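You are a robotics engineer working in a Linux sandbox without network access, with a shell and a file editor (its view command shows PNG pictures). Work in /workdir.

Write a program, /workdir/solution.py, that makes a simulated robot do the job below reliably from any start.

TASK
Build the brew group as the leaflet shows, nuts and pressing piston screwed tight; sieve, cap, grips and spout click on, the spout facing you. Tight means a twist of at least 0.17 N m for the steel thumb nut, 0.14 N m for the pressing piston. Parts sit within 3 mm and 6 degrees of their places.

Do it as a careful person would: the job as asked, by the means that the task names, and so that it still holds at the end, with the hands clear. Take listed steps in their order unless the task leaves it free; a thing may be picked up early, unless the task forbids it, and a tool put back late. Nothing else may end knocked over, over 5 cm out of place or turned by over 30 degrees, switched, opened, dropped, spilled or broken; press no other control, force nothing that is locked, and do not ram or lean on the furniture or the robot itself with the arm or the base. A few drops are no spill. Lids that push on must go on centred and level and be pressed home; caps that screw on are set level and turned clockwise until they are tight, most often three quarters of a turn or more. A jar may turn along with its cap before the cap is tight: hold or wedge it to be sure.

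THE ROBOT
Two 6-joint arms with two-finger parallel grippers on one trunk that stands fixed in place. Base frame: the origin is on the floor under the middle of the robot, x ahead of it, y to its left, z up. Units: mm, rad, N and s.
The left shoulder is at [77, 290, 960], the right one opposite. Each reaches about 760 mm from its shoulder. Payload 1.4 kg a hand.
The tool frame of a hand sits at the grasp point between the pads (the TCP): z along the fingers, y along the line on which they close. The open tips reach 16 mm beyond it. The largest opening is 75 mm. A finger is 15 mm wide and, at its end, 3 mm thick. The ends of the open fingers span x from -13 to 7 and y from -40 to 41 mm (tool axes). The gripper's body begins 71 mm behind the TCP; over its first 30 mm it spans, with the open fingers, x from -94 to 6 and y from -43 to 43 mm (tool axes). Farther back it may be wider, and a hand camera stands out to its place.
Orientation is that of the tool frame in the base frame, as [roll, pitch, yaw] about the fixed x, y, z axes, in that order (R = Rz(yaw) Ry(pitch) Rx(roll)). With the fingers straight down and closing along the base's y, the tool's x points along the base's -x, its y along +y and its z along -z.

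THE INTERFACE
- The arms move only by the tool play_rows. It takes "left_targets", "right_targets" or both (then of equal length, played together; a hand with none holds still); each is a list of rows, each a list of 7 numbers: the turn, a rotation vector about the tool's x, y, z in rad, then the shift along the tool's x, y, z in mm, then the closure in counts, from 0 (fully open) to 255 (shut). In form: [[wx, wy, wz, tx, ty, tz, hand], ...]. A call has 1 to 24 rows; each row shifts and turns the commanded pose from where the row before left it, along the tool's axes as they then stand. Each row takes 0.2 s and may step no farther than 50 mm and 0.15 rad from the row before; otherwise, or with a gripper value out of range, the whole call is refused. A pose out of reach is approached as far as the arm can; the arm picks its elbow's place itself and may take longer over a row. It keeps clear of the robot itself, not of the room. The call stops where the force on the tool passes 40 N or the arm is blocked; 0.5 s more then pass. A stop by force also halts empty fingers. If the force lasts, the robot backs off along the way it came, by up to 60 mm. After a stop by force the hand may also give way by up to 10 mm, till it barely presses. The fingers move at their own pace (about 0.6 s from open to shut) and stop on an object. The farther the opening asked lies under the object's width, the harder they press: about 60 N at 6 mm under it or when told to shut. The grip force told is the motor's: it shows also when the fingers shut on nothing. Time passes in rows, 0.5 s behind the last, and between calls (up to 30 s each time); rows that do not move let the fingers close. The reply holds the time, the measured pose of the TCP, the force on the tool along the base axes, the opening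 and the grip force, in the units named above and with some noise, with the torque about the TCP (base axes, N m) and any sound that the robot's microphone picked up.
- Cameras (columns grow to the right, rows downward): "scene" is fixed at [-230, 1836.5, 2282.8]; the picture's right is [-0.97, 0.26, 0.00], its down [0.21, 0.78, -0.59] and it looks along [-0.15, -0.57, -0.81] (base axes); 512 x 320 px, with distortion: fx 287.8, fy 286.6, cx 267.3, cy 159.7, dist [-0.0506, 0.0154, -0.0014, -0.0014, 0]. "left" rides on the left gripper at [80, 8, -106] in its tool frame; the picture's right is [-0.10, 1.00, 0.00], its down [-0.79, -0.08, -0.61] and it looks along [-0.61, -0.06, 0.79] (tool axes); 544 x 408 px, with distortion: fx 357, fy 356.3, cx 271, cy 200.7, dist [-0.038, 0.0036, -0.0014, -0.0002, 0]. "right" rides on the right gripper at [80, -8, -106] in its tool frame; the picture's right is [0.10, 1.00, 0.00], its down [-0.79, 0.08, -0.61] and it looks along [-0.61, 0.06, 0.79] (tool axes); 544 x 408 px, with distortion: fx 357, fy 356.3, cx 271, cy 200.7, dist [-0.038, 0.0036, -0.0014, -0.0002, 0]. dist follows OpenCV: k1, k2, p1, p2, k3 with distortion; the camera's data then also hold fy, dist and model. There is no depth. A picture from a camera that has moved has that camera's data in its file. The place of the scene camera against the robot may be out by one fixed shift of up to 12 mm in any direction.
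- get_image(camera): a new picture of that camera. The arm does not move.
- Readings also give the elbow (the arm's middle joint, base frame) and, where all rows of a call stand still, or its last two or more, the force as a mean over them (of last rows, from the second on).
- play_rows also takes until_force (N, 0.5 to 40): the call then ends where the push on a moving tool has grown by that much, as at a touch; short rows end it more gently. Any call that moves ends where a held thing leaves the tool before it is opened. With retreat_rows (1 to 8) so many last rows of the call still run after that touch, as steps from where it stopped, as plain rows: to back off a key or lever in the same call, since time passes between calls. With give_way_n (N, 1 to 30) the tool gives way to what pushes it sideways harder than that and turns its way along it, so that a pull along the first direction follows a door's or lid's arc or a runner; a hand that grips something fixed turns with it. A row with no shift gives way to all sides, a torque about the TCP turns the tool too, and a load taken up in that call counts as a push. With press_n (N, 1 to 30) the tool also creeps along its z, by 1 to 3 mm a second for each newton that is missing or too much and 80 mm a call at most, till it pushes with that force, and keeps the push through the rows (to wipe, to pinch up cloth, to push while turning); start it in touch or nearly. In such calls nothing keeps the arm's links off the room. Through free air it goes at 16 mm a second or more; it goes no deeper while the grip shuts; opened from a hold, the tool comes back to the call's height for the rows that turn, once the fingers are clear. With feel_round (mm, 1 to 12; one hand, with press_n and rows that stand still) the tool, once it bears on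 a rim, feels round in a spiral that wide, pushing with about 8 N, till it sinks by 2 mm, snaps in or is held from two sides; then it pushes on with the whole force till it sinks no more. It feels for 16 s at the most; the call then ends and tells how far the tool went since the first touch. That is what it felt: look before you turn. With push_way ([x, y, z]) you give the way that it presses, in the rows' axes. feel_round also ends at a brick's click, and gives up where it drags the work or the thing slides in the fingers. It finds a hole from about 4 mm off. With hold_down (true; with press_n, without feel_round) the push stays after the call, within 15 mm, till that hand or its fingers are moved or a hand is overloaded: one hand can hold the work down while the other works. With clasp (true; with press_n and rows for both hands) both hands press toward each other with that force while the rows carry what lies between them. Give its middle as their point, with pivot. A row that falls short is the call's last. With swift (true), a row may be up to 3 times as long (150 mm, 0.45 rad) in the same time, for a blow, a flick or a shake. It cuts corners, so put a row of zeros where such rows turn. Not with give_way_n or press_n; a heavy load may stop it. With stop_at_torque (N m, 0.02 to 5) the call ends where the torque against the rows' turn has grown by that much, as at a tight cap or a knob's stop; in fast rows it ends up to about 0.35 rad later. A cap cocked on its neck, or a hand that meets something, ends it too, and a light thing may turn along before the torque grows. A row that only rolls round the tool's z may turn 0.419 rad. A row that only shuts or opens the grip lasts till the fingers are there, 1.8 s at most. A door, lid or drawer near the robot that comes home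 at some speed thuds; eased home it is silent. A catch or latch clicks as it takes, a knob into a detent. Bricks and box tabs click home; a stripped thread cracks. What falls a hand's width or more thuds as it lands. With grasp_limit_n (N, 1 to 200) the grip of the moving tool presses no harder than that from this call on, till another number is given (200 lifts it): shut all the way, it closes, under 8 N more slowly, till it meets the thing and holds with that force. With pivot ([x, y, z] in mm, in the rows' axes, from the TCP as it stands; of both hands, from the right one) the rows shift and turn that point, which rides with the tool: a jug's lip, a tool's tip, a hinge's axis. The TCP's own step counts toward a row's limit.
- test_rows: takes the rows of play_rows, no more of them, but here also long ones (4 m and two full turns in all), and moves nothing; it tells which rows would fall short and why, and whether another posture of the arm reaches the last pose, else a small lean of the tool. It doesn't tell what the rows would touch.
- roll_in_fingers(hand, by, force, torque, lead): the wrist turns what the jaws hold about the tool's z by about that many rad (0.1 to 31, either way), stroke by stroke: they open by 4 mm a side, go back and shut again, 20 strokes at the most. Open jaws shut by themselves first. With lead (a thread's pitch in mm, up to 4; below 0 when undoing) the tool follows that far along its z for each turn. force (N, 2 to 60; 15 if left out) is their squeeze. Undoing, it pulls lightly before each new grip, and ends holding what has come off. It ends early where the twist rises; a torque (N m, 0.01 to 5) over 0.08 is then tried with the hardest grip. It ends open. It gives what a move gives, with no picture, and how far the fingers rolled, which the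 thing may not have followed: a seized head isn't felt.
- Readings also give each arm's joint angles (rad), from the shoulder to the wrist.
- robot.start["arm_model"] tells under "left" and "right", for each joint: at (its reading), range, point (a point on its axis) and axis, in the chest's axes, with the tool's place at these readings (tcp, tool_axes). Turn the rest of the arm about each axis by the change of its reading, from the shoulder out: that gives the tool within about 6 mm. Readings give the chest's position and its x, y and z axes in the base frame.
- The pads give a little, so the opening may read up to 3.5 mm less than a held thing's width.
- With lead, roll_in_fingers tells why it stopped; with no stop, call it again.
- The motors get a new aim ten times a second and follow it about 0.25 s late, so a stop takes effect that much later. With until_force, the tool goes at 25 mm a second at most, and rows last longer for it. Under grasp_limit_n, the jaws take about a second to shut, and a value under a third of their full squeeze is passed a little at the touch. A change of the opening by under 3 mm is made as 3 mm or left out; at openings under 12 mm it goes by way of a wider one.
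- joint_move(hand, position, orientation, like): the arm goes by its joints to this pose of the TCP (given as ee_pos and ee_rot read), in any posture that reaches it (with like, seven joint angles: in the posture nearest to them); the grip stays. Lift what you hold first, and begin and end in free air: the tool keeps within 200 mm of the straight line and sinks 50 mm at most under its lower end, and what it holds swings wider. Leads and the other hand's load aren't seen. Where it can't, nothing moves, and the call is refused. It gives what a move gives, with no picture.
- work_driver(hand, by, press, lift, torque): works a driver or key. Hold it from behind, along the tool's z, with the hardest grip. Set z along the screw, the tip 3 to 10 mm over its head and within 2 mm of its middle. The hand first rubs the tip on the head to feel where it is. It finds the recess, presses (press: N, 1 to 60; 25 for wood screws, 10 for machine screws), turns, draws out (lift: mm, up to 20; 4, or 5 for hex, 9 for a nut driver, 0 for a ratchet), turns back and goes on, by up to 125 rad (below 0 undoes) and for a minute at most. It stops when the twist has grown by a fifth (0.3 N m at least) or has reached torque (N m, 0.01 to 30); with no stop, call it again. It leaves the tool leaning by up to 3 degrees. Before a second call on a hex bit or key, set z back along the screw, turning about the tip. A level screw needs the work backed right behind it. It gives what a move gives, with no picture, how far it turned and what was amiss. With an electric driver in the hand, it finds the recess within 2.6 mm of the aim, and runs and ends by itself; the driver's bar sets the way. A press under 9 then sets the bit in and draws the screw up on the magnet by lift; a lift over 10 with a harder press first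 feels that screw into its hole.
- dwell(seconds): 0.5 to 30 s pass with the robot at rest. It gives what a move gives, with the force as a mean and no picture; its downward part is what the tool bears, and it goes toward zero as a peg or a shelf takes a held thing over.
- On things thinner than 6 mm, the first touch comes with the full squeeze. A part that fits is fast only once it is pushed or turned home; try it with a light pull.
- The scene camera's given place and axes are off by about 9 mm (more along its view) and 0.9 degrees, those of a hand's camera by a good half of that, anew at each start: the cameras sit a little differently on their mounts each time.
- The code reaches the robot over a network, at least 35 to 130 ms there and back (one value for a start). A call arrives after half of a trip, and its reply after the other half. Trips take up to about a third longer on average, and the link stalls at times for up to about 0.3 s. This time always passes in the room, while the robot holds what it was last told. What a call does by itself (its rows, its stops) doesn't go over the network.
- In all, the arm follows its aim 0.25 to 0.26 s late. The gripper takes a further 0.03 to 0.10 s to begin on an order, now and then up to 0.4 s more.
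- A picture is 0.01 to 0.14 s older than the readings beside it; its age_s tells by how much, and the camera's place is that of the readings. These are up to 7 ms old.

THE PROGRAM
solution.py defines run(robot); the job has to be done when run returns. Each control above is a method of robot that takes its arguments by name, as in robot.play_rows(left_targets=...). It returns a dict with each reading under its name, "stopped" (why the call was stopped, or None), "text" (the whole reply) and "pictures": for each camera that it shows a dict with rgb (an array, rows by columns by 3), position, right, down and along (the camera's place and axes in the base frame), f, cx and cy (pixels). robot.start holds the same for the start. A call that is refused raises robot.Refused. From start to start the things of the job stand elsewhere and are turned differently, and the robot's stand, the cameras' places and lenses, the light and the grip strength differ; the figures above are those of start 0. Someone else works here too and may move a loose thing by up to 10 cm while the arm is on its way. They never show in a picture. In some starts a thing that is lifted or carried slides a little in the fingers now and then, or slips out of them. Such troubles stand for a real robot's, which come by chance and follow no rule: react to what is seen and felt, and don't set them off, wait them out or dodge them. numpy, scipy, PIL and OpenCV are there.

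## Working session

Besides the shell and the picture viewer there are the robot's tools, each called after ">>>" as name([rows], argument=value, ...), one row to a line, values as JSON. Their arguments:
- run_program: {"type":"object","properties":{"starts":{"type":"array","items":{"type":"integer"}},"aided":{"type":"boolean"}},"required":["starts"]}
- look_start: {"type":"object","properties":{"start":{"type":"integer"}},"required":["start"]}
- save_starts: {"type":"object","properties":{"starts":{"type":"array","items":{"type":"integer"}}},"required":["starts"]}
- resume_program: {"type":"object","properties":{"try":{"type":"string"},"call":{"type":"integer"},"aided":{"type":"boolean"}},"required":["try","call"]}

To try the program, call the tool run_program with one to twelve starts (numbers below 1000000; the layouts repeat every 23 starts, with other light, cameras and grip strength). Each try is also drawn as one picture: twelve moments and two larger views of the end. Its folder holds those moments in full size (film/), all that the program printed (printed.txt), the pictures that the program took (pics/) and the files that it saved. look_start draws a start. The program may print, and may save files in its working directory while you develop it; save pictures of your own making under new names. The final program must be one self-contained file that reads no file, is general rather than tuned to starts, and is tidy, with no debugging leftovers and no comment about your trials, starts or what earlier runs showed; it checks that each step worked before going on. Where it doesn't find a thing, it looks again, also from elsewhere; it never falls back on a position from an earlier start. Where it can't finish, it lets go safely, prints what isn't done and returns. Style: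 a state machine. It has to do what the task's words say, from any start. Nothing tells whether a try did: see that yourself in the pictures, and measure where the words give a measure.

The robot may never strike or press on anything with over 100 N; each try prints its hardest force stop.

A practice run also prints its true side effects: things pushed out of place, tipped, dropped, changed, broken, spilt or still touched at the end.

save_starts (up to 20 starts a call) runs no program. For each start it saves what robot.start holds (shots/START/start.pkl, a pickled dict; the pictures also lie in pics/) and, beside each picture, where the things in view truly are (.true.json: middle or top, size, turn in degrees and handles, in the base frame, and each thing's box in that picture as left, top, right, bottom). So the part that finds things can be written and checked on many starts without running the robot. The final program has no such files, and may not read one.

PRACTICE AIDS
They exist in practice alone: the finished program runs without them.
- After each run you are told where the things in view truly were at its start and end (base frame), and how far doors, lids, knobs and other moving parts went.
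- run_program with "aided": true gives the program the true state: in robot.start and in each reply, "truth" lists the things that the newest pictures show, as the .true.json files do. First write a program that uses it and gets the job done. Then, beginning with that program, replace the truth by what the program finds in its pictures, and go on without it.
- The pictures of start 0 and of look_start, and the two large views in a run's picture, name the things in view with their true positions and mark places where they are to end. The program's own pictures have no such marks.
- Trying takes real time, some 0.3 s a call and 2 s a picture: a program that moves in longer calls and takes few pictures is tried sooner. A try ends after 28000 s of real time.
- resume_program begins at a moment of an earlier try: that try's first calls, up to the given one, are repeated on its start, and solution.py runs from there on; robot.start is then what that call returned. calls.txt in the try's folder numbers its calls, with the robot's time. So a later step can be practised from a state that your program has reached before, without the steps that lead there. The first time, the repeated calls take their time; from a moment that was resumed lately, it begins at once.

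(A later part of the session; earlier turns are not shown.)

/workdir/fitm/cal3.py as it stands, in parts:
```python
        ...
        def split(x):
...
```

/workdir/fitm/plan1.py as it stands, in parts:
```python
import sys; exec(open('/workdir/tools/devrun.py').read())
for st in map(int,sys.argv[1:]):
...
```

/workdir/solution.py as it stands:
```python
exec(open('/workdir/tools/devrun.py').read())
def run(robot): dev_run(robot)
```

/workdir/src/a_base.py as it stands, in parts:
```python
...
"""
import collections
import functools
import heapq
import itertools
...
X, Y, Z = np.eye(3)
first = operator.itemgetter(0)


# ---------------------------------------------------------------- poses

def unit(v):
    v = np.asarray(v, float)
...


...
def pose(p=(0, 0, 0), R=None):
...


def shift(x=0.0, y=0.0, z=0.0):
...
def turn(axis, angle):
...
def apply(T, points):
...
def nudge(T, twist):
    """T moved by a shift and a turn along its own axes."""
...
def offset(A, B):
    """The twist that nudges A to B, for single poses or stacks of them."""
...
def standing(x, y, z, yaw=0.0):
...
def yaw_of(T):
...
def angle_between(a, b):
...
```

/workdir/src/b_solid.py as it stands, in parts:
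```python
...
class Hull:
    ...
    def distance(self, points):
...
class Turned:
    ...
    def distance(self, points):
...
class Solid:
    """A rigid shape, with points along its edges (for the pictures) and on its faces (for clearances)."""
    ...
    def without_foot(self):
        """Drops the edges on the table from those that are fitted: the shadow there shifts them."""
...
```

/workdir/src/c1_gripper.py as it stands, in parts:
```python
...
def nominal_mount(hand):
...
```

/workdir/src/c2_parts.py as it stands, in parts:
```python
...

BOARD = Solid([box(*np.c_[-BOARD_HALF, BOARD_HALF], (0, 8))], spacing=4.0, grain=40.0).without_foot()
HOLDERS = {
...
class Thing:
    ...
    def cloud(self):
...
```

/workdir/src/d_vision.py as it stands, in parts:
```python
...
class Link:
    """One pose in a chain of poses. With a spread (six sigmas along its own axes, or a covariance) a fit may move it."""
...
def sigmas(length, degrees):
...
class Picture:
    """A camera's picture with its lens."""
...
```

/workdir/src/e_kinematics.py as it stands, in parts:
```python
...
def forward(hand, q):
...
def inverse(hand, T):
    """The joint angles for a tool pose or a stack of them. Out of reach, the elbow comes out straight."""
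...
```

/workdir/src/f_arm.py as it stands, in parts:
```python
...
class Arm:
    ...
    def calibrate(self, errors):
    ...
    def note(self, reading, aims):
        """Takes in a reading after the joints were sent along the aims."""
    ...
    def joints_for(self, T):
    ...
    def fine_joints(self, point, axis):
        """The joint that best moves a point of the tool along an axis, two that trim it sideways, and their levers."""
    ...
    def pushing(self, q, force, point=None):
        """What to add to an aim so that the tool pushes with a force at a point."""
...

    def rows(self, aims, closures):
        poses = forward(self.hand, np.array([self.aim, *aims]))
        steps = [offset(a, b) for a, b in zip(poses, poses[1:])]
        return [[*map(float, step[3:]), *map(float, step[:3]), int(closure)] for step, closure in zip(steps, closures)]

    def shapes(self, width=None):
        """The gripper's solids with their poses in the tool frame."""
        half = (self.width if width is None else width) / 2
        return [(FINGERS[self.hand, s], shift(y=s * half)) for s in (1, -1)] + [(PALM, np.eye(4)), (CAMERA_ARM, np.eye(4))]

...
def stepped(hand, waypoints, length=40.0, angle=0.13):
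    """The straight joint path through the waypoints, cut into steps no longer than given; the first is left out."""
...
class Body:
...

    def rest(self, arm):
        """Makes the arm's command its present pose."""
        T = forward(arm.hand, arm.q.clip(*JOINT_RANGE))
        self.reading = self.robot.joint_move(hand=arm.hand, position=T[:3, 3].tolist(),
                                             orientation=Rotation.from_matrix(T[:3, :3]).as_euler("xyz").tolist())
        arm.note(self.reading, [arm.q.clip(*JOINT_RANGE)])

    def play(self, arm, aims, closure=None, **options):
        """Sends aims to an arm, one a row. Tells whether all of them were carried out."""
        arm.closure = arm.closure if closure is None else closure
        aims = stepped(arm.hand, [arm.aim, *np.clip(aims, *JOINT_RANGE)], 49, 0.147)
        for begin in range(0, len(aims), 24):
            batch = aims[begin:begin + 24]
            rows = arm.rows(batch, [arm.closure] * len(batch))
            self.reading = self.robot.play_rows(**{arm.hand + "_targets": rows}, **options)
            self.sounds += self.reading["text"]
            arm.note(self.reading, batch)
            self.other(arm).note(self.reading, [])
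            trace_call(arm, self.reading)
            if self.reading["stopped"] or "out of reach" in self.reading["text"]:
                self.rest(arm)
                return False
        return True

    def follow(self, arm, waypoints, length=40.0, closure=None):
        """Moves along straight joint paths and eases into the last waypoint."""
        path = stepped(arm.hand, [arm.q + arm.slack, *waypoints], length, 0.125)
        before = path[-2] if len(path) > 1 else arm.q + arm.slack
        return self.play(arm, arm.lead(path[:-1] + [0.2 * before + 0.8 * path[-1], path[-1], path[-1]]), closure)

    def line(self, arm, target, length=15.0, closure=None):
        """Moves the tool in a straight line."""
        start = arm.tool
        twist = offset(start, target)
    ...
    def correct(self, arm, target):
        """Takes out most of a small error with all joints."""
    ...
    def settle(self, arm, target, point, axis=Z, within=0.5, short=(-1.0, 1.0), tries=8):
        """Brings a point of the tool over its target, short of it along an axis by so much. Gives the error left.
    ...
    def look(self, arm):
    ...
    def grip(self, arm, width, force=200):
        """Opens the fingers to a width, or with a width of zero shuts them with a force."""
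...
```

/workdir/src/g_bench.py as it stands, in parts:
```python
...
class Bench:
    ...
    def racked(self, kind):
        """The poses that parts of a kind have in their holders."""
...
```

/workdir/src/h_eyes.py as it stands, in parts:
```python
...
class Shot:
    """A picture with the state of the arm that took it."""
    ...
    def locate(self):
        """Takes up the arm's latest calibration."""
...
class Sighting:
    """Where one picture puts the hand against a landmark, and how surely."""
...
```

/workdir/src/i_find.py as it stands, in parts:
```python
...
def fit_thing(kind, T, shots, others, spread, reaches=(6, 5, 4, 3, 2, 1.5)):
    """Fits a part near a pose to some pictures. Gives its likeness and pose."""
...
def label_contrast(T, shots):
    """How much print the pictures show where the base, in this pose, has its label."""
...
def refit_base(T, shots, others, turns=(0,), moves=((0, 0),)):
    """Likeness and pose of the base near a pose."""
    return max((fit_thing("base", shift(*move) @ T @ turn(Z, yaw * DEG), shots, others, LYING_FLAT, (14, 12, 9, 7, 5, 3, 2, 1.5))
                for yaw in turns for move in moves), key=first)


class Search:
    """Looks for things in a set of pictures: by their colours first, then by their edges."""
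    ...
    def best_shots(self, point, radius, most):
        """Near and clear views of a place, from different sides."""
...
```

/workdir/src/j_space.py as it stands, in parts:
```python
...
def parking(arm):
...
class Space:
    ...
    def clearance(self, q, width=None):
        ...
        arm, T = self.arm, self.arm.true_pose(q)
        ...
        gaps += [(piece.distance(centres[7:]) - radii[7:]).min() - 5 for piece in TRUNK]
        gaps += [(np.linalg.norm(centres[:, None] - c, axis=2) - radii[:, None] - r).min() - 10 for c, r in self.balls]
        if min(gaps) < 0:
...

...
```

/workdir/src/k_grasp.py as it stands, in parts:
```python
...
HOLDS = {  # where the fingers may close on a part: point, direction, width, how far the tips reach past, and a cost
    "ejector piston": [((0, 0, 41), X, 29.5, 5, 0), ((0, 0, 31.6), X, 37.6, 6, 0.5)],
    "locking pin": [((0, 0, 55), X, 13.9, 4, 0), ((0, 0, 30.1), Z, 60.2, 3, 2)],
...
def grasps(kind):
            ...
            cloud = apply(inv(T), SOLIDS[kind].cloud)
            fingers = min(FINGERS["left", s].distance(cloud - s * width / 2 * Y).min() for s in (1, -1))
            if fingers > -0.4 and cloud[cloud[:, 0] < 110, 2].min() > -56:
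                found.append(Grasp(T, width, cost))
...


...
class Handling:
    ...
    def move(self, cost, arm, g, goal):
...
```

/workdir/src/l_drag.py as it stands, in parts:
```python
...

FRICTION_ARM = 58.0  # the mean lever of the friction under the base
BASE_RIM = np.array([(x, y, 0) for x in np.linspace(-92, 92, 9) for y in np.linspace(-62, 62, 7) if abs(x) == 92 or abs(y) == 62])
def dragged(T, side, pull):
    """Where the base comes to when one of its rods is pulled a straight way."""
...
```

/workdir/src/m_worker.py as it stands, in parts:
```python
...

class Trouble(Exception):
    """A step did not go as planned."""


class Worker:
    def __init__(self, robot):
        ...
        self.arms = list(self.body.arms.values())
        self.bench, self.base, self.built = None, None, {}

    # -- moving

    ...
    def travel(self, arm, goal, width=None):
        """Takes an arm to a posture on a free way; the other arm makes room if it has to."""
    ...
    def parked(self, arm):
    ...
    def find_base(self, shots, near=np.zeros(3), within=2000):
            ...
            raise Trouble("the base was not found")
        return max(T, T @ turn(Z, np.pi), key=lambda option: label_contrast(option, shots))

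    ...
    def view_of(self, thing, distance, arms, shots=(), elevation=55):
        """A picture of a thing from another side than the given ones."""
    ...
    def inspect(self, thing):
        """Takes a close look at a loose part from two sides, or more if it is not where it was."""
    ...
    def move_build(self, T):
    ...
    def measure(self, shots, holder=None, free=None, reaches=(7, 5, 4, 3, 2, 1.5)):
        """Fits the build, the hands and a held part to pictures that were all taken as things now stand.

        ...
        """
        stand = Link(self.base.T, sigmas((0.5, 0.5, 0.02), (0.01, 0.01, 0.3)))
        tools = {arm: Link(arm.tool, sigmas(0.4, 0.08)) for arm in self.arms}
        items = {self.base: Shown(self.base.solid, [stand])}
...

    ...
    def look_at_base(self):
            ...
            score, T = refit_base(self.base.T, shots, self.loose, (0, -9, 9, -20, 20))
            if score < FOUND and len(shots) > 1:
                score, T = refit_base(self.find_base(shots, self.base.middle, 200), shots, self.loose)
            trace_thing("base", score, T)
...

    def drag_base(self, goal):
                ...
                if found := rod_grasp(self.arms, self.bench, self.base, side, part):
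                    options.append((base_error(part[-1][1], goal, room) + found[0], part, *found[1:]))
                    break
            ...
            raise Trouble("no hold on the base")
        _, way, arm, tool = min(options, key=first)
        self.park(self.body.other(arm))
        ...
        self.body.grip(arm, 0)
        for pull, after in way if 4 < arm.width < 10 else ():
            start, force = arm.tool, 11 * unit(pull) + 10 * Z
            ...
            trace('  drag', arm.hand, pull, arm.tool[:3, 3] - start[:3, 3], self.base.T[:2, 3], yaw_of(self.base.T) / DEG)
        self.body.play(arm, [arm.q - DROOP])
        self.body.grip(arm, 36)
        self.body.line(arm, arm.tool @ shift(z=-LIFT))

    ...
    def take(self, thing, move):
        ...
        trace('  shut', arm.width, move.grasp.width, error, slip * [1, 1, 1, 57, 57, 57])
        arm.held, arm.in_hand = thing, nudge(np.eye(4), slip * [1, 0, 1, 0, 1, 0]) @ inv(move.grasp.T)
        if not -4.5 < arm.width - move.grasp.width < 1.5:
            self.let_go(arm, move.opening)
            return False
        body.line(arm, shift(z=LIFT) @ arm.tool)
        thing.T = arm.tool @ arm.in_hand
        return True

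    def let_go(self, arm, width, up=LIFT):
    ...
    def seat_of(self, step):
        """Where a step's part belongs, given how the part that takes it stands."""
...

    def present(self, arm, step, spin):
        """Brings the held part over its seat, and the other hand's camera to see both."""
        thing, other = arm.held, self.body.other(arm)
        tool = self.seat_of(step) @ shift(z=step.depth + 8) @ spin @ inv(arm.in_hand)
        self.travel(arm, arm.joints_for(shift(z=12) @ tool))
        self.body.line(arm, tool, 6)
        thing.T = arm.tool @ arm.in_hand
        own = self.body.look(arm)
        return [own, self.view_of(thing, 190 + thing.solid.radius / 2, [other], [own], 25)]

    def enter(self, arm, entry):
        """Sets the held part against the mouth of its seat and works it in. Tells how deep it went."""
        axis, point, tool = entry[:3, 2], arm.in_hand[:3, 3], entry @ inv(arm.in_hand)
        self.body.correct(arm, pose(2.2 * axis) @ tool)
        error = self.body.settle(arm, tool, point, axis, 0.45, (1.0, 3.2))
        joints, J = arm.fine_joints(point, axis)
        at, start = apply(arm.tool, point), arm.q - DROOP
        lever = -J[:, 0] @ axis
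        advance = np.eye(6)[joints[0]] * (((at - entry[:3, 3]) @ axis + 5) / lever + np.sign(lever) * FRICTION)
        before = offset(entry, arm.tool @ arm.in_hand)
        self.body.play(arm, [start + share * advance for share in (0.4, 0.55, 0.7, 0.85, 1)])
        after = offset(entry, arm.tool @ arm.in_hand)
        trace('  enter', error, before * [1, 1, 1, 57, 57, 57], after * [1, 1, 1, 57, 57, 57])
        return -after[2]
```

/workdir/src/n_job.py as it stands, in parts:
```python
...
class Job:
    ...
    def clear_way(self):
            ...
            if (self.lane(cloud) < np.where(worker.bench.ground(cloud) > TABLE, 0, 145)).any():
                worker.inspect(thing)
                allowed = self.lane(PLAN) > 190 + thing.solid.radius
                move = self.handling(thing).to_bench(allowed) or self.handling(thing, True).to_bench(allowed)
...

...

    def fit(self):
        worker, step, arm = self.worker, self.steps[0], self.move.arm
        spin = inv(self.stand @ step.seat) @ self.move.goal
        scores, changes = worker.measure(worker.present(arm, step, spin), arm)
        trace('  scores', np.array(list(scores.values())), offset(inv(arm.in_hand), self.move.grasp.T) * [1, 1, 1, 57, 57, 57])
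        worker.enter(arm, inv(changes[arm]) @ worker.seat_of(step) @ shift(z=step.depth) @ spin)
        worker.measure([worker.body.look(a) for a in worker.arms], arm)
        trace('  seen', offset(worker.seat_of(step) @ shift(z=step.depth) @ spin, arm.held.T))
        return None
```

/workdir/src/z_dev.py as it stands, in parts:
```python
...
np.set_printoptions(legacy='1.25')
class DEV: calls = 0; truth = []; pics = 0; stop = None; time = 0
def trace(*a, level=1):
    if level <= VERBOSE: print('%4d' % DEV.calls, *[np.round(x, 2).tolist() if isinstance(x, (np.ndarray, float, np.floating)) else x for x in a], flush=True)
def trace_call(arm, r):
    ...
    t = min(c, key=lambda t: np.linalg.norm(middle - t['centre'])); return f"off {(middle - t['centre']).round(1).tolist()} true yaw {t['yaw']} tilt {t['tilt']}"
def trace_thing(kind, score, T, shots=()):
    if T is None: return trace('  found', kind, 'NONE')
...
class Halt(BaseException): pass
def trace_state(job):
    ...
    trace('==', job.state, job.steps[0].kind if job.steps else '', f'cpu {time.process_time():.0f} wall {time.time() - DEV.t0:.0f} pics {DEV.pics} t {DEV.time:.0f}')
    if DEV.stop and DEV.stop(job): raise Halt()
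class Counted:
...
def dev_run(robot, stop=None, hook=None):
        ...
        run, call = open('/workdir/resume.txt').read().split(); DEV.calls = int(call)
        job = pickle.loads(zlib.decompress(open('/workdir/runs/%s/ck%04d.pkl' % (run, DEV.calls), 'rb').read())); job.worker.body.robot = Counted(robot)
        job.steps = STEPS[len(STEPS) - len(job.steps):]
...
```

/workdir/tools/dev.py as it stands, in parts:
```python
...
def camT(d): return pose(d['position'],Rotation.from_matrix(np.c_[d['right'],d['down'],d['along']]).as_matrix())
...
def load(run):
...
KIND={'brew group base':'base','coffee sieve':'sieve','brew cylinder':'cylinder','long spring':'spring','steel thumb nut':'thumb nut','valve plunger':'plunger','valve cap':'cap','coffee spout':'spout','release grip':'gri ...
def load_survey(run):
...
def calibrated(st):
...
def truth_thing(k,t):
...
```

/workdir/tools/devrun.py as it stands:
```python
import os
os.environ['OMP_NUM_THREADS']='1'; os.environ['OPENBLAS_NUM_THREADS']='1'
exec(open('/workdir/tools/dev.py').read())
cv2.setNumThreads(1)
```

```bash
cd /workdir && cat fitm/cal5.py; grep -n "SURVEY\|VIEWS" -A6 runs/014_start0/solution.py | head -40; ls runs/015_start4/pics | head -8; cat runs/015_start4/pics/$(ls runs/015_start4/pics | grep json | sed -n 5p) | head -c 600
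```

```text
import sys; sys.path.insert(0,'/workdir/tools')
from dev import *
_c=calibrate
def calibrate(a,S):
    _c(a,S)
    for s in shots: s.locate()
for st in map(int,sys.argv[1:]):
    t0=time.time(); arms,shots,truth=load_survey(f'014_start{st}' if st<10 else f'015_start{st}')
    for a in arms:
        own=[s for s in shots if s.arm is a]; fit_mount(a,[own[k] for k in (2,4,7,8)]); a.tint=table_tint([s.picture for s in own])
    shots=[s for s in shots if s.tag=='s']; t1=time.time()
    for s in shots: s.locate()
    boards=rough_boards(shots); tr=dict(truth)
    def show(t): print(t,[(b.T[:2,3]-tr[b.kind]['centre'][:2]).round(1).tolist()+[round(yaw_of(b.T)/DEG-90-tr[b.kind]['yaw'],1)] for b in boards if b.kind in tr],[(a.errors[3:6]*1000).round().tolist() for a in arms],round(time.time()-t0,1))
    show(f'{st} rough'); B=[BoardPicture(s) for s in shots]
    for reach in (50,25,10):
        S=[Sighting(s,b,[],(reach,reach),p) for s,p in zip(shots,B) for b in boards]; calibrate(arms,[s for s in S if s.count>20])
    show(' wood')
    base=Thing('base',truthT(tr['base'])); l=Link(base.T,sigmas((9,9,.01),(.01,.01,3))); fit([s.view([Shown(base.solid,[l])]) for s in shots],(10,10,6,6,4,3),150); base.T=l.T
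    for reach in ((5,4,3,2),(3,2,1.5,1.5)):
        S=[Sighting(s,b,[base],reach) for s in shots for b in boards+[base]]; S=[s for s in S if s.count>20 and s.support>.35]; calibrate(arms,S)
    show(' fine')
    for a in arms:
        R=[];D=[]
        for s in S:
            if s.shot.arm is a:
                R.append(np.linalg.norm(s.weight@offset(s.landmark.T@s.tool,s.shot.tool)))
                it=s.landmark.shown(); v=s.shot.view([it]); e=v.edges(it); p0,px,n=v.traced(it,e); v.camera[0].T=s.landmark.T@s.tool
                D.append(np.sqrt(np.mean((((v.traced(it,e)[1]-px)*n).sum(1)*p0[:,2]/357)**2)))
        print('  ',a.hand,(a.errors*([1000]*6+[1]*3+[1000]*2)).round(1),len(R),'chi',np.percentile(R,[50,90]),'mm',np.percentile(D,[50,90]),offset(nominal_mount(a.hand),a.mount)*[1,1,1,57,57,57])
    pickle.dump(([(a.errors,a.mount,a.tint) for a in arms],[b.T for b in boards+[base]]),open(f'/workdir/fitm/S{st}.pkl','wb'))
2:SURVEY = ((-25, 300, -15, 0, -15), (0, 270, -10, 15, 0), (28, 290, -15, -12, -10), (50, 320, -5, 0, 25),
3-          (50, 420, 5, 10, -30), (32, 430, -10, 0, 75), (22, 380, -2, -12, 0), (0, 410, 0, 0, 20), (-22, 420, 5, -10, -10),
4-          (-12, 500, 22, 0, 25), (8, 470, 0, 12, -75), (14, 510, 22, 0, -15), (38, 510, 22, -8, -25))
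5-def hand_pose(p,heading,pitch,lean=0): return pose(p)@turn(Z,heading)@turn(X,lean)@turn(Y,np.pi-pitch)
6-def around(h,az,r,pitch,lean,roll,z=930):
7-    s=-SIDE[h]; a=s*az*DEG+(13*DEG if h=='right' else 0)
8-    return hand_pose([*(SHOULDERS[h][:2]+r*np.array([np.cos(a),np.sin(a)])),z],a+s*roll*DEG,pitch*DEG,s*lean*DEG)
--
19:        for k,v in enumerate(SURVEY):
20-            b.follow(a,[a.joints_for(around(h,*v))],closure=closure_for(12)); pic(a,'s')
21-            if k in (3,6): b.grip(a,75 if k==3 else 45); pic(a,'m'); b.grip(a,12)
22-        b.follow(a,[a.joints_for(around(h,-25,270,0,0,0,960))])
23-    pickle.dump(L,open('S.pkl','wb'))
000_left.json
000_left.png
000_right.json
000_right.png
000_scene.json
000_scene.png
007_left.json
007_left.png
{"position": [227.9, 540.3, 1027.9], "right": [0.4162, 0.8761, -0.2436], "down": [0.6823, -0.1238, 0.7205], "along": [0.6011, -0.466, -0.6493], "f": 357.0, "cx": 271.0, "cy": 200.7, "fy": 356.3, "dist": [-0.038, 0.0036, -0.0014, -0.0002, 0], "model": "radial", "age_s": 0.043}
```

```bash
cd /workdir && cat > fitm/cal6.py <<'EOF'
import sys; exec(open('/workdir/tools/devrun.py').read())
import zlib
Thing.__setstate__ = lambda s, d: s.__dict__.update(d, solid=SOLIDS[d['kind']])
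class U(pickle.Unpickler):
    def find_class(s,m,n): return globals()[n] if n in globals() and isinstance(globals()[n],type) else super().find_class(m,n)
import io
def ck(run,n): return U(io.BytesIO(zlib.decompress(open('/workdir/runs/%s/ck%04d.pkl'%(run,n),'rb').read()))).load()
for run in sys.argv[1:]:
    job=ck(run,42); w=job.worker; shots=[]
    for f in sorted(glob.glob(f'/workdir/runs/{run}/pics/0[0-4]*_[lr]*.json')):
        n=int(f.split('/')[-1][:3]); h=f.split('_')[-1][:-5]
        if not 0<n<=42: continue
        d=json.load(open(f)); d['rgb']=cv2.imread(f[:-4]+'png')[...,::-1]; a=w.body.arms[h]
        k=sum(s.arm is a for s in shots); prev=a.q if k else parking(a)
        a.q=inverse(h,camT(d)@inv(pose([80,8*SIDE[h],-106],nominal_mount(h)[:3,:3]))); a.slack=np.sign(prev-a.q)*BACKLASH; a.width=(75,45)[k] if k<2 else 14
        shots.append(Shot(Picture(d),a))
    L=w.bench.boards+[w.base]
    for it in range(5):
        S=[Sighting(s,b,L[2:],(3,2,1.5,1.5)) for s in shots for b in L]
        if it in(0,4):
            for s in S:
                if s.count>20: print(s.shot.arm.hand[0],shots.index(s.shot),s.landmark.kind[:5],'%.2f'%s.support,s.count,'chi %.1f'%np.linalg.norm(s.weight@offset(s.landmark.T@s.tool,s.shot.tool)),end=' | ')
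            print()
        S=[s for s in S if s.count>20 and s.support>.35]; calibrate(w.arms,S)
        for s in shots: s.locate()
        print([(b.T[:2,3].round(1).tolist(),round(yaw_of(b.T)/DEG,1)) for b in L],[(a.errors*([1000]*6+[1]*3+[1000]*2)).round().astype(int).tolist() for a in w.arms])
EOF
python3 fitm/cal6.py 015_start1 015_start4; python3 - <<'EOF'
import json
for s in (1,4):
    import glob
    seen={}
    for f in glob.glob(f'/workdir/shots/{s}/**/*.true.json',recursive=True):
        d=json.load(open(f))
        for t in (d if isinstance(d,list) else d.get('things',d)):
            if 'board' in t['name'] or 'base' in t['name']: seen[t['name']]=(t['centre'],t['yaw'])
    print(s,seen)
EOF
```

```text
l 0 parts 0.30 107 chi 1.5 | l 0 base 0.58 254 chi 1.4 | l 1 parts 0.39 94 chi 2.5 | l 1 fitti 0.43 93 chi 1.9 | l 1 base 0.55 92 chi 2.3 | l 2 parts 0.56 164 chi 2.1 | l 2 fitti 0.56 135 chi 0.9 | l 3 parts 0.67 122 chi 2.8 | l 4 parts 0.39 117 chi 1.3 | l 4 fitti 0.42 77 chi 2.9 | l 4 base 0.67 265 chi 2.3 | l 5 parts 0.42 116 chi 2.4 | l 5 fitti 0.44 125 chi 1.2 | l 5 base 0.61 163 chi 3.2 | l 6 parts 0.41 111 chi 1.6 | l 6 fitti 0.65 57 chi 1.2 | l 6 base 0.57 247 chi 1.7 | l 7 fitti 0.43 120 chi 4.3 | l 7 base 0.70 291 chi 4.0 | l 8 fitti 0.46 145 chi 4.0 | l 8 base 0.75 296 chi 3.1 | r 9 parts 0.36 84 chi 0.8 | r 9 fitti 0.70 100 chi 0.9 | r 9 base 0.56 188 chi 0.9 | r 10 parts 0.34 92 chi 1.1 | r 10 fitti 0.62 107 chi 2.0 | r 10 base 0.58 75 chi 1.8 | r 11 fitti 0.48 98 chi 2.7 | r 12 parts 0.33 61 chi 0.5 | r 12 fitti 0.55 124 chi 1.0 | r 12 base 0.76 260 chi 1.7 | r 13 fitti 0.65 160 chi 1.6 | 
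[([473.9, 336.6], -0.3), ([491.9, -246.2], 3.0), ([571.4, 60.4], -83.0)] [[0, 13, -7, -9, 5, 6, -1, 0, 1, 2, -10], [-5, 19, -2, 16, 16, 51, 1, 0, 2, -4, -17]]
[([473.9, 336.7], -0.3), ([491.9, -246.2], 3.0), ([571.4, 60.4], -82.9)] [[0, 14, -7, -10, 5, 6, -1, 1, 1, 2, -10], [-6, 18, -2, 16, 17, 51, 1, -1, 2, -4, -16]]
[([473.9, 336.8], -0.3), ([491.9, -246.2], 3.0), ([571.4, 60.5], -82.9)] [[0, 14, -7, -10, 5, 6, -1, 1, 1, 2, -10], [-6, 18, -2, 16, 17, 51, 1, -1, 2, -4, -16]]
[([473.9, 336.8], -0.3), ([491.9, -246.2], 3.0), ([571.4, 60.5], -82.9)] [[0, 14, -7, -10, 5, 6, -1, 1, 1, 2, -10], [-6, 18, -2, 16, 17, 51, 1, -1, 2, -4, -16]]
l 0 parts 0.30 106 chi 1.6 | l 0 base 0.57 252 chi 1.3 | l 1 parts 0.39 94 chi 1.2 | l 1 fitti 0.43 93 chi 2.1 | l 1 base 0.56 93 chi 1.2 | l 2 parts 0.56 164 chi 1.1 | l 2 fitti 0.56 135 chi 1.5 | l 3 parts 0.67 122 chi 1.0 | l 4 parts 0.39 116 chi 0.7 | l 4 fitti 0.42 77 chi 4.0 | l 4 base 0.67 265 chi 0.5 | l 5 parts 0.41 116 chi 1.0 | l 5 fitti 0.44 125 chi 2.2 | l 5 base 0.60 163 chi 1.2 | l 6 parts 0.42 111 chi 1.0 | l 6 fitti 0.65 57 chi 1.0 | l 6 base 0.57 247 chi 0.9 | l 7 fitti 0.43 120 chi 2.0 | l 7 base 0.70 291 chi 1.2 | l 8 fitti 0.47 145 chi 4.6 | l 8 base 0.75 296 chi 1.7 | r 9 parts 0.36 84 chi 1.0 | r 9 fitti 0.70 100 chi 1.1 | r 9 base 0.55 189 chi 0.9 | r 10 parts 0.35 93 chi 0.6 | r 10 fitti 0.62 107 chi 1.2 | r 10 base 0.58 76 chi 1.5 | r 11 fitti 0.47 98 chi 2.2 | r 12 parts 0.36 62 chi 1.6 | r 12 fitti 0.55 124 chi 1.2 | r 12 base 0.76 260 chi 1.9 | r 13 fitti 0.65 160 chi 2.0 | 
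[([473.9, 336.8], -0.3), ([491.9, -246.2], 3.0), ([571.4, 60.5], -83.0)] [[0, 14, -7, -10, 5, 6, -1, 1, 1, 2, -10], [-6, 18, -2, 16, 17, 51, 1, -1, 1, -4, -16]]
l 0 parts 0.36 102 chi 1.9 | l 0 base 0.54 227 chi 1.0 | l 1 parts 0.40 91 chi 1.9 | l 1 fitti 0.54 82 chi 4.0 | l 1 base 0.58 272 chi 2.1 | l 2 parts 0.35 105 chi 1.8 | l 2 fitti 0.62 119 chi 2.9 | l 2 base 0.51 247 chi 0.8 | l 3 parts 0.57 143 chi 3.4 | l 4 parts 0.41 114 chi 1.1 | l 4 fitti 0.57 75 chi 1.5 | l 4 base 0.66 269 chi 2.0 | l 5 parts 0.49 107 chi 2.0 | l 5 fitti 0.48 136 chi 3.8 | l 5 base 0.64 263 chi 3.1 | l 6 parts 0.47 105 chi 1.5 | l 6 fitti 0.69 70 chi 3.1 | l 6 base 0.53 252 chi 2.4 | l 7 fitti 0.54 120 chi 3.1 | l 7 base 0.62 356 chi 3.9 | l 8 fitti 0.55 169 chi 2.0 | r 9 parts 0.23 51 chi 5.0 | r 9 fitti 0.46 93 chi 2.0 | r 9 base 0.48 269 chi 1.3 | r 10 parts 0.19 101 chi 2.0 | r 10 fitti 0.55 104 chi 2.4 | r 10 base 0.53 313 chi 2.0 | r 11 fitti 0.59 98 chi 2.9 | r 12 parts 0.51 44 chi 0.5 | r 12 fitti 0.57 121 chi 2.4 | r 12 base 0.55 300 chi 2.6 | r 13 fitti 0.66 129 chi 1.6 | 
[([474.6, 374.9], -1.2), ([484.8, -186.4], 3.4), ([499.6, 123.8], 166.3)] [[5, 13, -2, -29, 15, 43, -1, -2, 1, 2, -21], [-8, 28, -2, -23, 29, -7, 1, 2, 1, -8, -13]]
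[([474.4, 374.7], -1.2), ([484.7, -186.0], 3.4), ([499.5, 123.6], 166.4)] [[5, 13, -3, -26, 16, 44, -1, -2, 1, 2, -21], [-9, 28, -2, -24, 29, -7, 1, 2, 1, -8, -13]]
[([474.4, 374.6], -1.2), ([484.8, -186.0], 3.4), ([499.6, 123.6], 166.4)] [[5, 13, -2, -27, 16, 44, -1, -2, 1, 2, -21], [-9, 28, -2, -24, 29, -7, 1, 2, 1, -8, -13]]
[([474.4, 374.7], -1.2), ([484.8, -186.0], 3.4), ([499.5, 123.6], 166.4)] [[5, 13, -3, -26, 16, 44, -1, -2, 2, 2, -21], [-9, 28, -2, -24, 29, -7, 1, 2, 1, -8, -13]]
l 0 parts 0.36 102 chi 1.5 | l 0 base 0.54 224 chi 1.2 | l 1 parts 0.40 91 chi 1.0 | l 1 fitti 0.54 82 chi 4.0 | l 1 base 0.57 273 chi 0.5 | l 2 parts 0.35 105 chi 1.1 | l 2 fitti 0.62 119 chi 3.0 | l 2 base 0.52 244 chi 1.0 | l 3 parts 0.57 143 chi 1.9 | l 4 parts 0.41 114 chi 0.6 | l 4 fitti 0.57 75 chi 1.5 | l 4 base 0.66 269 chi 1.0 | l 5 parts 0.49 107 chi 0.8 | l 5 fitti 0.49 134 chi 3.6 | l 5 base 0.64 263 chi 1.3 | l 6 parts 0.47 105 chi 0.7 | l 6 fitti 0.71 70 chi 3.5 | l 6 base 0.52 249 chi 1.2 | l 7 fitti 0.54 120 chi 2.8 | l 7 base 0.61 356 chi 1.7 | l 8 fitti 0.55 169 chi 2.4 | r 9 parts 0.22 39 chi 1.4 | r 9 fitti 0.48 94 chi 1.1 | r 9 base 0.48 269 chi 1.0 | r 10 parts 0.19 101 chi 1.5 | r 10 fitti 0.55 104 chi 1.2 | r 10 base 0.53 308 chi 1.8 | r 11 fitti 0.58 99 chi 2.9 | r 12 parts 0.51 44 chi 0.9 | r 12 fitti 0.58 121 chi 1.7 | r 12 base 0.55 297 chi 1.9 | r 13 fitti 0.66 129 chi 1.9 | 
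[([474.4, 374.7], -1.2), ([484.8, -186.0], 3.4), ([499.6, 123.6], 166.4)] [[5, 13, -3, -27, 16, 44, -1, -2, 2, 2, -21], [-9, 28, -2, -24, 29, -7, 1, 2, 1, -8, -13]]
1 {'brew group base': ([570.0, 60.0, 810.0], -83.0)}
4 {'brew group base': ([500.0, 126.0, 810.0], 166.0)}
```

```bash
cd /workdir && ls runs/015_start1/pics | grep png | tr '\n' ' ' | cut -c1-900; echo; cat >> tools/dev.py <<'EOF'
def ck(run,n):
    import zlib,io
    Thing.__setstate__ = lambda s, d: s.__dict__.update(d, solid=SOLIDS[d['kind']])
    class U(pickle.Unpickler):
        def find_class(s,m,n): return globals()[n] if n in globals() and isinstance(globals()[n],type) else super().find_class(m,n)
    return U(io.BytesIO(zlib.decompress(open('/workdir/runs/%s/ck%04d.pkl'%(run,n),'rb').read()))).load()
EOF
python3 - <<'EOF'
import re
s=open('/workdir/fitm/cal6.py').read()
s=s[:s.index('import zlib')]+s[s.index('for run in'):s.index('    L=w.bench')]+'''    L=w.bench.boards+[w.base]; tr=dict(load_survey(run.replace('015','014'))[2]); print([(tr[b.kind]['centre'],tr[b.kind]['size']) for b in L[:2]])
    full=Solid([box(*np.c_[-BOARD_HALF, BOARD_HALF], (0, 8))], spacing=4.0, grain=40.0)
    for name,solid,far in (('asis',BOARD,9999),('near',BOARD,520),('foot',full,9999),('footnear',full,520)):
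        for b in L[:2]: b.solid=solid
        for reach in ((5,4,3,2),(3,2,1.5,1.5)):
            S=[Sighting(s,b,L[2:],reach) for s in shots for b in L if b is L[2] or np.linalg.norm(s.camera[:3,3]-b.middle)<far]
            S=[s for s in S if s.count>20 and s.support>.35]; calibrate(w.arms,S)
            for s in shots: s.locate()
        print(name,len(S),'chi',np.percentile([np.linalg.norm(s.weight@offset(s.landmark.T@s.tool,s.shot.tool)) for s in S],[50,90]),[(b.T[:2,3]-tr[b.kind]['centre'][:2]).round(1).tolist() for b in L],[(a.errors*([1000]*6+[1]*3+[1000]*2)).round().astype(int).tolist() for a in w.arms])
    print('old',[(a.errors*([1000]*6+[1]*3+[1000]*2)).round().astype(int).tolist() for a in calibrated(int(run[-1]))[0]])
'''
open('/workdir/fitm/cal6.py','w').write(s)
EOF
python3 fitm/cal6.py 015_start1 015_start4
```

```text
000_left.png 000_right.png 000_scene.png 007_left.png 009_left.png 012_left.png 015_left.png 017_left.png 020_left.png 022_left.png 025_left.png 027_left.png 031_right.png 033_right.png 036_right.png 038_right.png 041_right.png 043_right.png 045_right.png 048_right.png 050_right.png 056_right.png 059_right.png 062_right.png 083_right.png 085_right.png 090_left.png 110_left.png 124_left.png 138_left.png 152_left.png 164_left.png 177_left.png 179_left.png 181_left.png 185_left.png 197_left.png 200_left.png 203_left.png 215_left.png 217_left.png 220_left.png 232_left.png 234_left.png 238_left.png 250_left.png 252_left.png 256_left.png 268_left.png 271_left.png 274_left.png 285_left.png 288_left.png 291_left.png 302_left.png 305_left.png 308_left.png 320_left.png 323_left.png 326_left.png 337_left.png 339_left.png 343_left.png 353_left.png 355_left.png 359_left.png 370_left.png 372_left.png 
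Traceback (most recent call last):
  File "/workdir/fitm/cal6.py", line 11, in <module>
    L=w.bench.boards+[w.base]; tr=dict(load_survey(run.replace('015','014'))[2]); print([(tr[b.kind]['centre'],tr[b.kind]['size']) for b in L[:2]])
                                                                                          ~~^^^^^^^^
KeyError: 'parts board'
```

```bash
cd /workdir && python3 - <<'EOF'
s=open('/workdir/fitm/cal6.py').read()
s=s.replace("0[0-4]*_[lr]","0[0-5]*_[lr]").replace("n<=42","n<=51").replace("; print([(tr[b.kind]['centre'],tr[b.kind]['size']) for b in L[:2]])","; TR=load_survey(run.replace('015','014'))[2]")
s=s.replace("[(b.T[:2,3]-tr[b.kind]['centre'][:2]).round(1).tolist() for b in L]","errs()")
s=s.replace("    full=","""    def errs():
        E=[]; S=Search(w.bench,shots,[w.base])
        for k,t in TR:
            if k in('thumb nut','plunger','pressing piston','cap','cylinder','sieve','spring') and t['tilt']==0:
                th=truth_thing(k,t); sc,T=fit_thing(k,th.T,S.best_shots(th.middle,20,4),[w.base],LYING_FLAT); E.append([t['centre'][1],*(T[:2,3]-th.T[:2,3])])
        E=np.array(E); return E[E[:,0]>50,1:].mean(0),E[E[:,0]<50,1:].mean(0)
    full=""")
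open('/workdir/fitm/cal6.py','w').write(s)
EOF
python3 fitm/cal6.py 015_start1 015_start4
```

```text
asis 40 chi [1.39 2.9 ] (array([-0.02,  0.18]), array([1.66, 1.31])) [[-2, 19, -6, -13, 7, 7, -1, 1, 1, 2, -12], [-4, 16, 1, 21, 16, 47, 2, -1, 2, -4, -24]]
near 31 chi [1.18 2.14] (array([0.21, 1.01]), array([1.94, 0.85])) [[-2, 20, -7, -14, 7, 7, -1, 1, 0, 1, -12], [-3, 18, 2, 18, 15, 47, 1, -1, 2, -4, -23]]
foot 43 chi [1.23 2.63] (array([0.2 , 0.94]), array([1.93, 1.01])) [[-1, 21, -8, -13, 6, 7, -1, 1, 1, 2, -13], [-5, 14, 2, 20, 16, 48, 1, -1, 2, -4, -22]]
footnear 32 chi [1.25 2.22] (array([0.34, 1.01]), array([1.82, 0.73])) [[-1, 21, -8, -15, 6, 6, -1, 1, 0, 1, -13], [-4, 13, 3, 21, 15, 48, 1, -1, 2, -5, -23]]
old [[1, 21, -8, -21, 2, 6, -1, 1, 1, 1, -9], [-4, 21, -8, 20, 11, 45, 1, -1, 2, -2, -16]]
asis 37 chi [1.53 3.71] (array([-2.33, -0.32]), array([1.29, 2.19])) [[3, 17, -4, -30, 16, 44, -1, -1, 1, 2, -20], [-5, 15, 4, -17, 29, -11, 1, 1, 2, -8, -16]]
near 30 chi [1.27 2.27] (array([-1.99, -0.45]), array([1.58, 2.1 ])) [[2, 19, -3, -32, 15, 42, 0, -1, 1, 0, -23], [-4, 22, 4, -22, 28, -13, 0, 1, 2, -9, -15]]
foot 43 chi [1.41 2.7 ] (array([-1.94,  1.89]), array([1.18, 0.05])) [[4, 12, -1, -30, 13, 42, -1, 2, 1, 2, -18], [-6, 10, 6, -15, 30, -8, 1, -2, 2, -5, -15]]
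footnear 31 chi [1.26 2.13] (array([-1.2 ,  2.09]), array([ 1.55, -0.36])) [[3, 20, 0, -37, 12, 40, -1, 2, 0, -1, -19], [-6, 16, 6, -18, 28, -10, 1, -2, 2, -4, -16]]
old [[-2, 20, -8, -33, 15, 43, -1, 0, 1, -1, -15], [-2, 10, 2, -12, 24, -12, 1, 0, 2, -4, -10]]
```

```bash
cd /workdir && python3 - <<'EOF'
import re
def sub(f,a,b,n=1):
    s=open(f).read(); assert a in s,(f,a); open(f,'w').write(s.replace(a,b,n))
open('/workdir/tools/ed.py','w').write('''def sub(f,a,b,n=1):
    import glob
    f=glob.glob('/workdir/src/'+f+'*')[0]; s=open(f).read(); assert a in s,(f,a); open(f,'w').write(s.replace(a,b,n))
def cut(f,a,b,new):
    """replace from the start of a up to the start of b (None = end of file)"""
    import glob
    f=glob.glob('/workdir/src/'+f+'*')[0]; s=open(f).read(); i=s.index(a); j=s.index(b,i+1) if b else len(s); open(f,'w').write(s[:i]+new+s[j:])
''')
exec(open('/workdir/tools/ed.py').read())
sub('c2',"spacing=4.0, grain=40.0).without_foot()","spacing=4.0, grain=40.0)")
sub('k_','((0, 0, 41), X, 29.5, 5, 0), ((0, 0, 31.6), X, 37.6, 6, 0.5)','((0, 0, 41.5), X, 29.5, 3.5, 0), ((0, 0, 31.6), X, 37.6, 6, 0.3)')
sub('k_','''            fingers = min(FINGERS["left", s].distance(cloud - s * width / 2 * Y).min() for s in (1, -1))
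            if fingers > -0.4 and''','''            margin = np.where(abs(cloud[:, 1]) > width / 2 + 1.2, 1.8, -0.4)
            fingers = min((FINGERS["left", s].distance(cloud - s * width / 2 * Y) - margin).min() for s in (1, -1))
            if fingers > 0 and''')
sub('l_','FRICTION_ARM = 58.0','FRICTION_ARM = 68.0')
sub('a_','first = operator.itemgetter(0)\n','''first = operator.itemgetter(0)


class Trouble(Exception):
    """A step did not go as planned."""
''')
cut('m_','class Trouble','class Worker','')
cut('f_','    def rest(self, arm)','    def follow','''    def rest(self, arm):
        """Makes the arm's command its present pose."""
        aim = arm.q.clip(*JOINT_RANGE) - DROOP
        T = forward(arm.hand, aim)
        with contextlib.suppress(self.robot.Refused):
            self.reading = self.robot.joint_move(hand=arm.hand, position=T[:3, 3].tolist(),
                                                 orientation=Rotation.from_matrix(T[:3, :3]).as_euler("xyz").tolist())
        arm.note(self.reading, [aim])

    def take_in(self, arm, reading, aims):
        self.reading = reading
        self.sounds += reading["text"]
        arm.note(reading, aims)
        self.other(arm).note(reading, [])
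        trace_call(arm, reading)

    def play(self, arm, aims, closure=None, **options):
        """Sends aims to an arm, one a row. Tells whether all of them were carried out."""
        arm.closure = arm.closure if closure is None else closure
        aims, done = stepped(arm.hand, [arm.aim, *np.clip(aims, *JOINT_RANGE)], 49, 0.147), True
        while aims and done:
            batch, aims = aims[:24], aims[24:]
            self.take_in(arm, self.robot.play_rows(**{arm.hand + "_targets": arm.rows(batch)}, **options), batch)
            done = not self.reading["stopped"] and "out of reach" not in self.reading["text"]
        if not done:
            self.rest(arm)
        if arm.held and arm.width < 2.5:
            lost, arm.held = arm.held, None
            lost.T = arm.tool @ arm.in_hand
            raise Trouble("the %s slipped from the fingers" % lost.kind)
        return done

''')
sub('a_','import collections\n','import collections\nimport contextlib\n')
cut('f_','    def rows(self','    def shapes','''    def rows(self, aims):
        poses = forward(self.hand, np.array([self.aim, *aims]))
        return [[*step[3:], *step[:3], self.closure] for step in offset(poses[:-1], poses[1:]).tolist()]

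''')
sub('j_',"- radii[:, None] - r).min() - 10 for c, r in self.balls]","- radii[:, None] - r).min() - 25 for c, r in self.balls]")
sub('m_','self.bench, self.base, self.built = None, None, {}','self.bench, self.base, self.built = None, None, {}\n        self.drag_force = {arm: 7.0 for arm in self.arms}')
sub('m_','''        return max(T, T @ turn(Z, np.pi), key=lambda option: label_contrast(option, shots))''','''        options = T, T @ turn(Z, np.pi)
        if self.base:
            return max(options, key=lambda option: option[:3, 0] @ self.base.T[:3, 0])
        return max(options, key=lambda option: label_contrast(option, shots))''')
sub('m_','''            if score < FOUND and len(shots) > 1:
''','''            if score < FOUND:
                score, T = refit_base(self.base.T, shots, self.loose, (-8, 8), itertools.product((-12, 12), (-12, 12)))
            if score < FOUND and len(shots) > 1:
''')
sub('i_','for yaw in turns for move in moves','for move in moves for yaw in turns')
cut('m_','        for pull, after in way if','        self.body.play(arm, [arm.q - DROOP])\n        self.body.grip(arm, 36)','''        for pull, _ in way if 4 < arm.width < 10 else ():
            start, force = arm.tool, self.drag_force[arm] * unit(pull) + 10 * Z
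            shares = np.r_[0, 0, 0, np.linspace(0, 1, 12), np.ones(5)]
            efforts = np.r_[0.25, 0.5, 0.75, np.ones(13), 0.75, 0.5, 0.25, 0]
            path = [arm.joints_for(pose(share * pull) @ start) for share in shares]
            self.body.play(arm, [q + arm.pushing(q, effort * force) - DROOP for q, effort in zip(path, efforts)])
            moved = (arm.tool - start)[:3, 3] * [1, 1, 0]
            self.move_build(dragged(self.base.T, side, moved))
            self.drag_force[arm] = np.clip(self.drag_force[arm] + 0.2 * (pull - moved) @ unit(pull), 2, 16)
            trace('  drag', arm.hand, pull, moved, self.base.T[:2, 3], yaw_of(self.base.T) / DEG, self.drag_force[arm])
''')
sub('m_','+ found[0], part, *found[1:]))','+ found[0], side, part, *found[1:]))')
sub('m_','_, way, arm, tool = min(options','_, side, way, arm, tool = min(options')
sub('m_','''        stand = Link(self.base.T, sigmas((0.5, 0.5, 0.02), (0.01, 0.01, 0.3)))
        tools = {arm: Link(arm.tool, sigmas(0.4, 0.08)) for arm in self.arms}''','''        stand = Link(self.base.T, sigmas((0.7, 0.7, 0.02), (0.01, 0.01, 0.4)))
        tools = {arm: Link(arm.tool, sigmas(0.6, 0.1)) for arm in self.arms}''')
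sub('m_','''        arm.held, arm.in_hand = thing, nudge(np.eye(4), slip * [1, 0, 1, 0, 1, 0]) @ inv(move.grasp.T)
        if not -4.5 < arm.width - move.grasp.width < 1.5:
            self.let_go(arm, move.opening)
            return False
''','''        if not -4.5 < arm.width - move.grasp.width < 1.5:
            self.let_go(arm, move.opening)
            return False
        arm.held, arm.in_hand = thing, nudge(np.eye(4), slip * [1, 0, 1, 0, 1, 0]) @ inv(move.grasp.T)
''')
cut('m_','    def present(self',None,'''    def present(self, arm, step, spin):
        """Holds the part over its seat and looks at both with both cameras. Gives the seat as the arm reckons it."""
        thing, other = arm.held, self.body.other(arm)
        tool = self.seat_of(step) @ shift(z=step.depth + 8) @ spin @ inv(arm.in_hand)
        if np.linalg.norm((tool - arm.tool)[:3, 3]) > 15:
            self.travel(arm, arm.joints_for(shift(z=12) @ tool))
        self.body.line(arm, tool, 6)
        thing.T = arm.tool @ arm.in_hand
        own = self.body.look(arm)
        side = self.view_of(thing, 190 + thing.solid.radius / 2, [other], [own], 25) if self.parked(other) else self.body.look(other)
        before = arm.in_hand
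        scores, changes = self.measure([own, side], arm)
        trace('  scores', np.array(list(scores.values())), 'hand', offset(before, arm.in_hand) * [1, 1, 1, 57, 57, 57],
              'shift', [apply(changes[a], thing.middle) - thing.middle for a in self.arms])
        return inv(changes[arm]) @ self.seat_of(step) @ spin

    def short_of(self, arm, seat):
        """How far the held part still is from its seat."""
        return offset(seat, arm.tool @ arm.in_hand)[2]

    def enter(self, arm, entry):
        """Sets the held part against the mouth of its seat. Tells how deep it went."""
        axis, point, tool = entry[:3, 2], arm.in_hand[:3, 3], entry @ inv(arm.in_hand)
        self.body.correct(arm, pose(2.2 * axis) @ tool)
        error = self.body.settle(arm, tool, point, axis, 0.45, (1.0, 3.2))
        joints, J = arm.fine_joints(point, axis)
        lever = -J[:, 0] @ axis
        advance = np.eye(6)[joints[0]] * ((self.short_of(arm, entry) + 5) / lever + np.sign(lever) * FRICTION)
        before = offset(entry, arm.tool @ arm.in_hand)
        self.body.play(arm, [arm.q - DROOP + share * advance for share in (0.4, 0.55, 0.7, 0.85, 1)])
        trace('  enter', error, before * [1, 1, 1, 57, 57, 57], offset(entry, arm.tool @ arm.in_hand) * [1, 1, 1, 57, 57, 57])
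        return -self.short_of(arm, entry)

    def push(self, arm, seat, force, stir=0.0):
        """Pushes the held part toward its seat for a moment, while a sideways force goes round."""
        q, point = arm.q, (arm.tool @ arm.in_hand)[:3, 3]
        efforts = np.r_[0.2, 0.4, 0.6, 0.8, np.ones(16 if stir else 3), 0.65, 0.3, 0]
        angles = np.arange(len(efforts)) * 0.9
        stirs = stir * efforts * np.linspace(0.3, 1.1, len(efforts))
        forces = np.c_[stirs * np.cos(angles), stirs * np.sin(angles), -force * efforts] @ seat[:3, :3].T
        self.body.play(arm, [q - DROOP + arm.pushing(q, force, point) for force in forces])
        trace('  push', force, stir, offset(seat, arm.tool @ arm.in_hand) * [1, 1, 1, 57, 57, 57])

    def insert(self, arm, step, seat):
        """Works the held part into its seat. Tells whether it went in."""
        self.body.sounds = ""
        depth = self.enter(arm, seat @ shift(z=step.depth))
        if step.torque:
            return True
        if depth < 3:
            self.push(arm, seat, 4, 2.5)
        if self.short_of(arm, seat) > step.depth - 3 and not step.press:
            return False
        self.body.line(arm, seat @ shift(z=-1.5) @ inv(arm.in_hand), 6)
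        trace('  slid', offset(seat, arm.tool @ arm.in_hand) * [1, 1, 1, 57, 57, 57])
        if self.short_of(arm, seat) > 1.2 and not step.press:
            self.push(arm, seat, 7, 3)
        if step.press:
            self.push(arm, seat, step.press)
        return self.short_of(arm, seat) < 1.8

    def withdraw(self, arm, step, seat):
        self.body.line(arm, seat @ shift(z=step.depth + 12) @ inv(arm.in_hand), 8)

    def misfit(self, thing):
        """Looks at a part of the build with both cameras. Gives its likeness and how it is off its seat."""
        scores, _ = self.measure([self.body.look(arm) for arm in self.arms], free=thing)
        twist = offset(self.seat_of(self.built[thing]), thing.T)
        trace('  misfit', thing.kind, scores[thing], twist[:3], angle_between(thing.T[:3, 2], self.seat_of(self.built[thing])[:3, 2]) / DEG, true_in(self.base, thing))
        return scores[thing], twist


''')
cut('n_','    def fit(self)',None,'''    def fit(self):
        worker, step, arm = self.worker, self.steps[0], self.move.arm
        spin = inv(self.stand @ step.seat) @ self.move.goal
        for _ in range(3):
            seat = worker.present(arm, step, spin)
            if worker.insert(arm, step, seat):
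                return "screw" if step.torque else "release"
            worker.withdraw(arm, step, seat)
        raise Trouble("the %s does not go in" % step.kind)

    def screw(self):
        raise Trouble("no screwing")

    def release(self):
        worker = self.worker
        worker.let_go(self.move.arm, self.move.grasp.width + 2 * LET_GO)
        worker.built[self.thing] = self.steps[0]
        self.thing.T = worker.seat_of(self.steps[0]) @ inv(self.stand @ self.steps[0].seat) @ self.move.goal
        score, twist = worker.misfit(self.thing)
        if score < 0.25 or np.linalg.norm(twist[:3]) > 3:
            raise Trouble("the %s is not in its seat" % self.thing.kind)
        self.steps.pop(0)
        return "choose"


''')
sub('n_','''        worker.inspect(thing)
        handling =''','''        if not any(np.linalg.norm((T - thing.T)[:3, 3]) < 5 for T in worker.bench.racked(thing.kind)):
            worker.inspect(thing)
        handling =''')
sub('z_','def trace_thing','''def true_in(base, thing):
    b = [t for t in DEV.truth if t['name'] == 'brew group base'][0]; c = [t for t in DEV.truth if KIND.get(t['name'], t['name']) == thing.kind]
    if not c: return 'no truth'
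    t = min(c, key=lambda t: np.linalg.norm(thing.middle - t['centre']))
    return f"mine {apply(inv(base.T), thing.middle).round(1).tolist()} true {apply(inv(standing(*b['centre'][:2], 740, b['yaw'] * DEG)), t['centre']).round(1).tolist()} tilt {t['tilt']} z {t['foot_top_z']}"
def trace_thing''')
sub('z_',"    if DEV.stop and DEV.stop(job): raise Halt()","""    DEV.seen[job.state, len(job.steps)] += 1
    if DEV.stop and DEV.stop(job) or DEV.seen[job.state, len(job.steps)] > (12 if job.state == 'place_base' else DEV.most): raise Halt()""")
sub('z_',"time = 0\n","time = 0; seen = collections.Counter(); most = 4\n")
sub('z_',"def trace(*a, level=1):\n    if level <= VERBOSE: print('%4d' % DEV.calls, *[np.round(x, 2).tolist() if isinstance(x, (np.ndarray, float, np.floating))","def trace(*a, level=1):\n    if level <= VERBOSE: print('%4d' % DEV.calls, *[np.round(x, 2 if np.abs(x).max() < 1 else 1).tolist() if isinstance(x, (np.ndarray, float, np.floating)) or isinstance(x, list) and x and isinstance(x[0], np.ndarray)")
EOF
cat solution.py; echo "015_start1 148" > resume.txt; python3 -c "exec(open('/workdir/tools/devrun.py').read())"
```

```text
exec(open('/workdir/tools/devrun.py').read())
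def run(robot): dev_run(robot)
```

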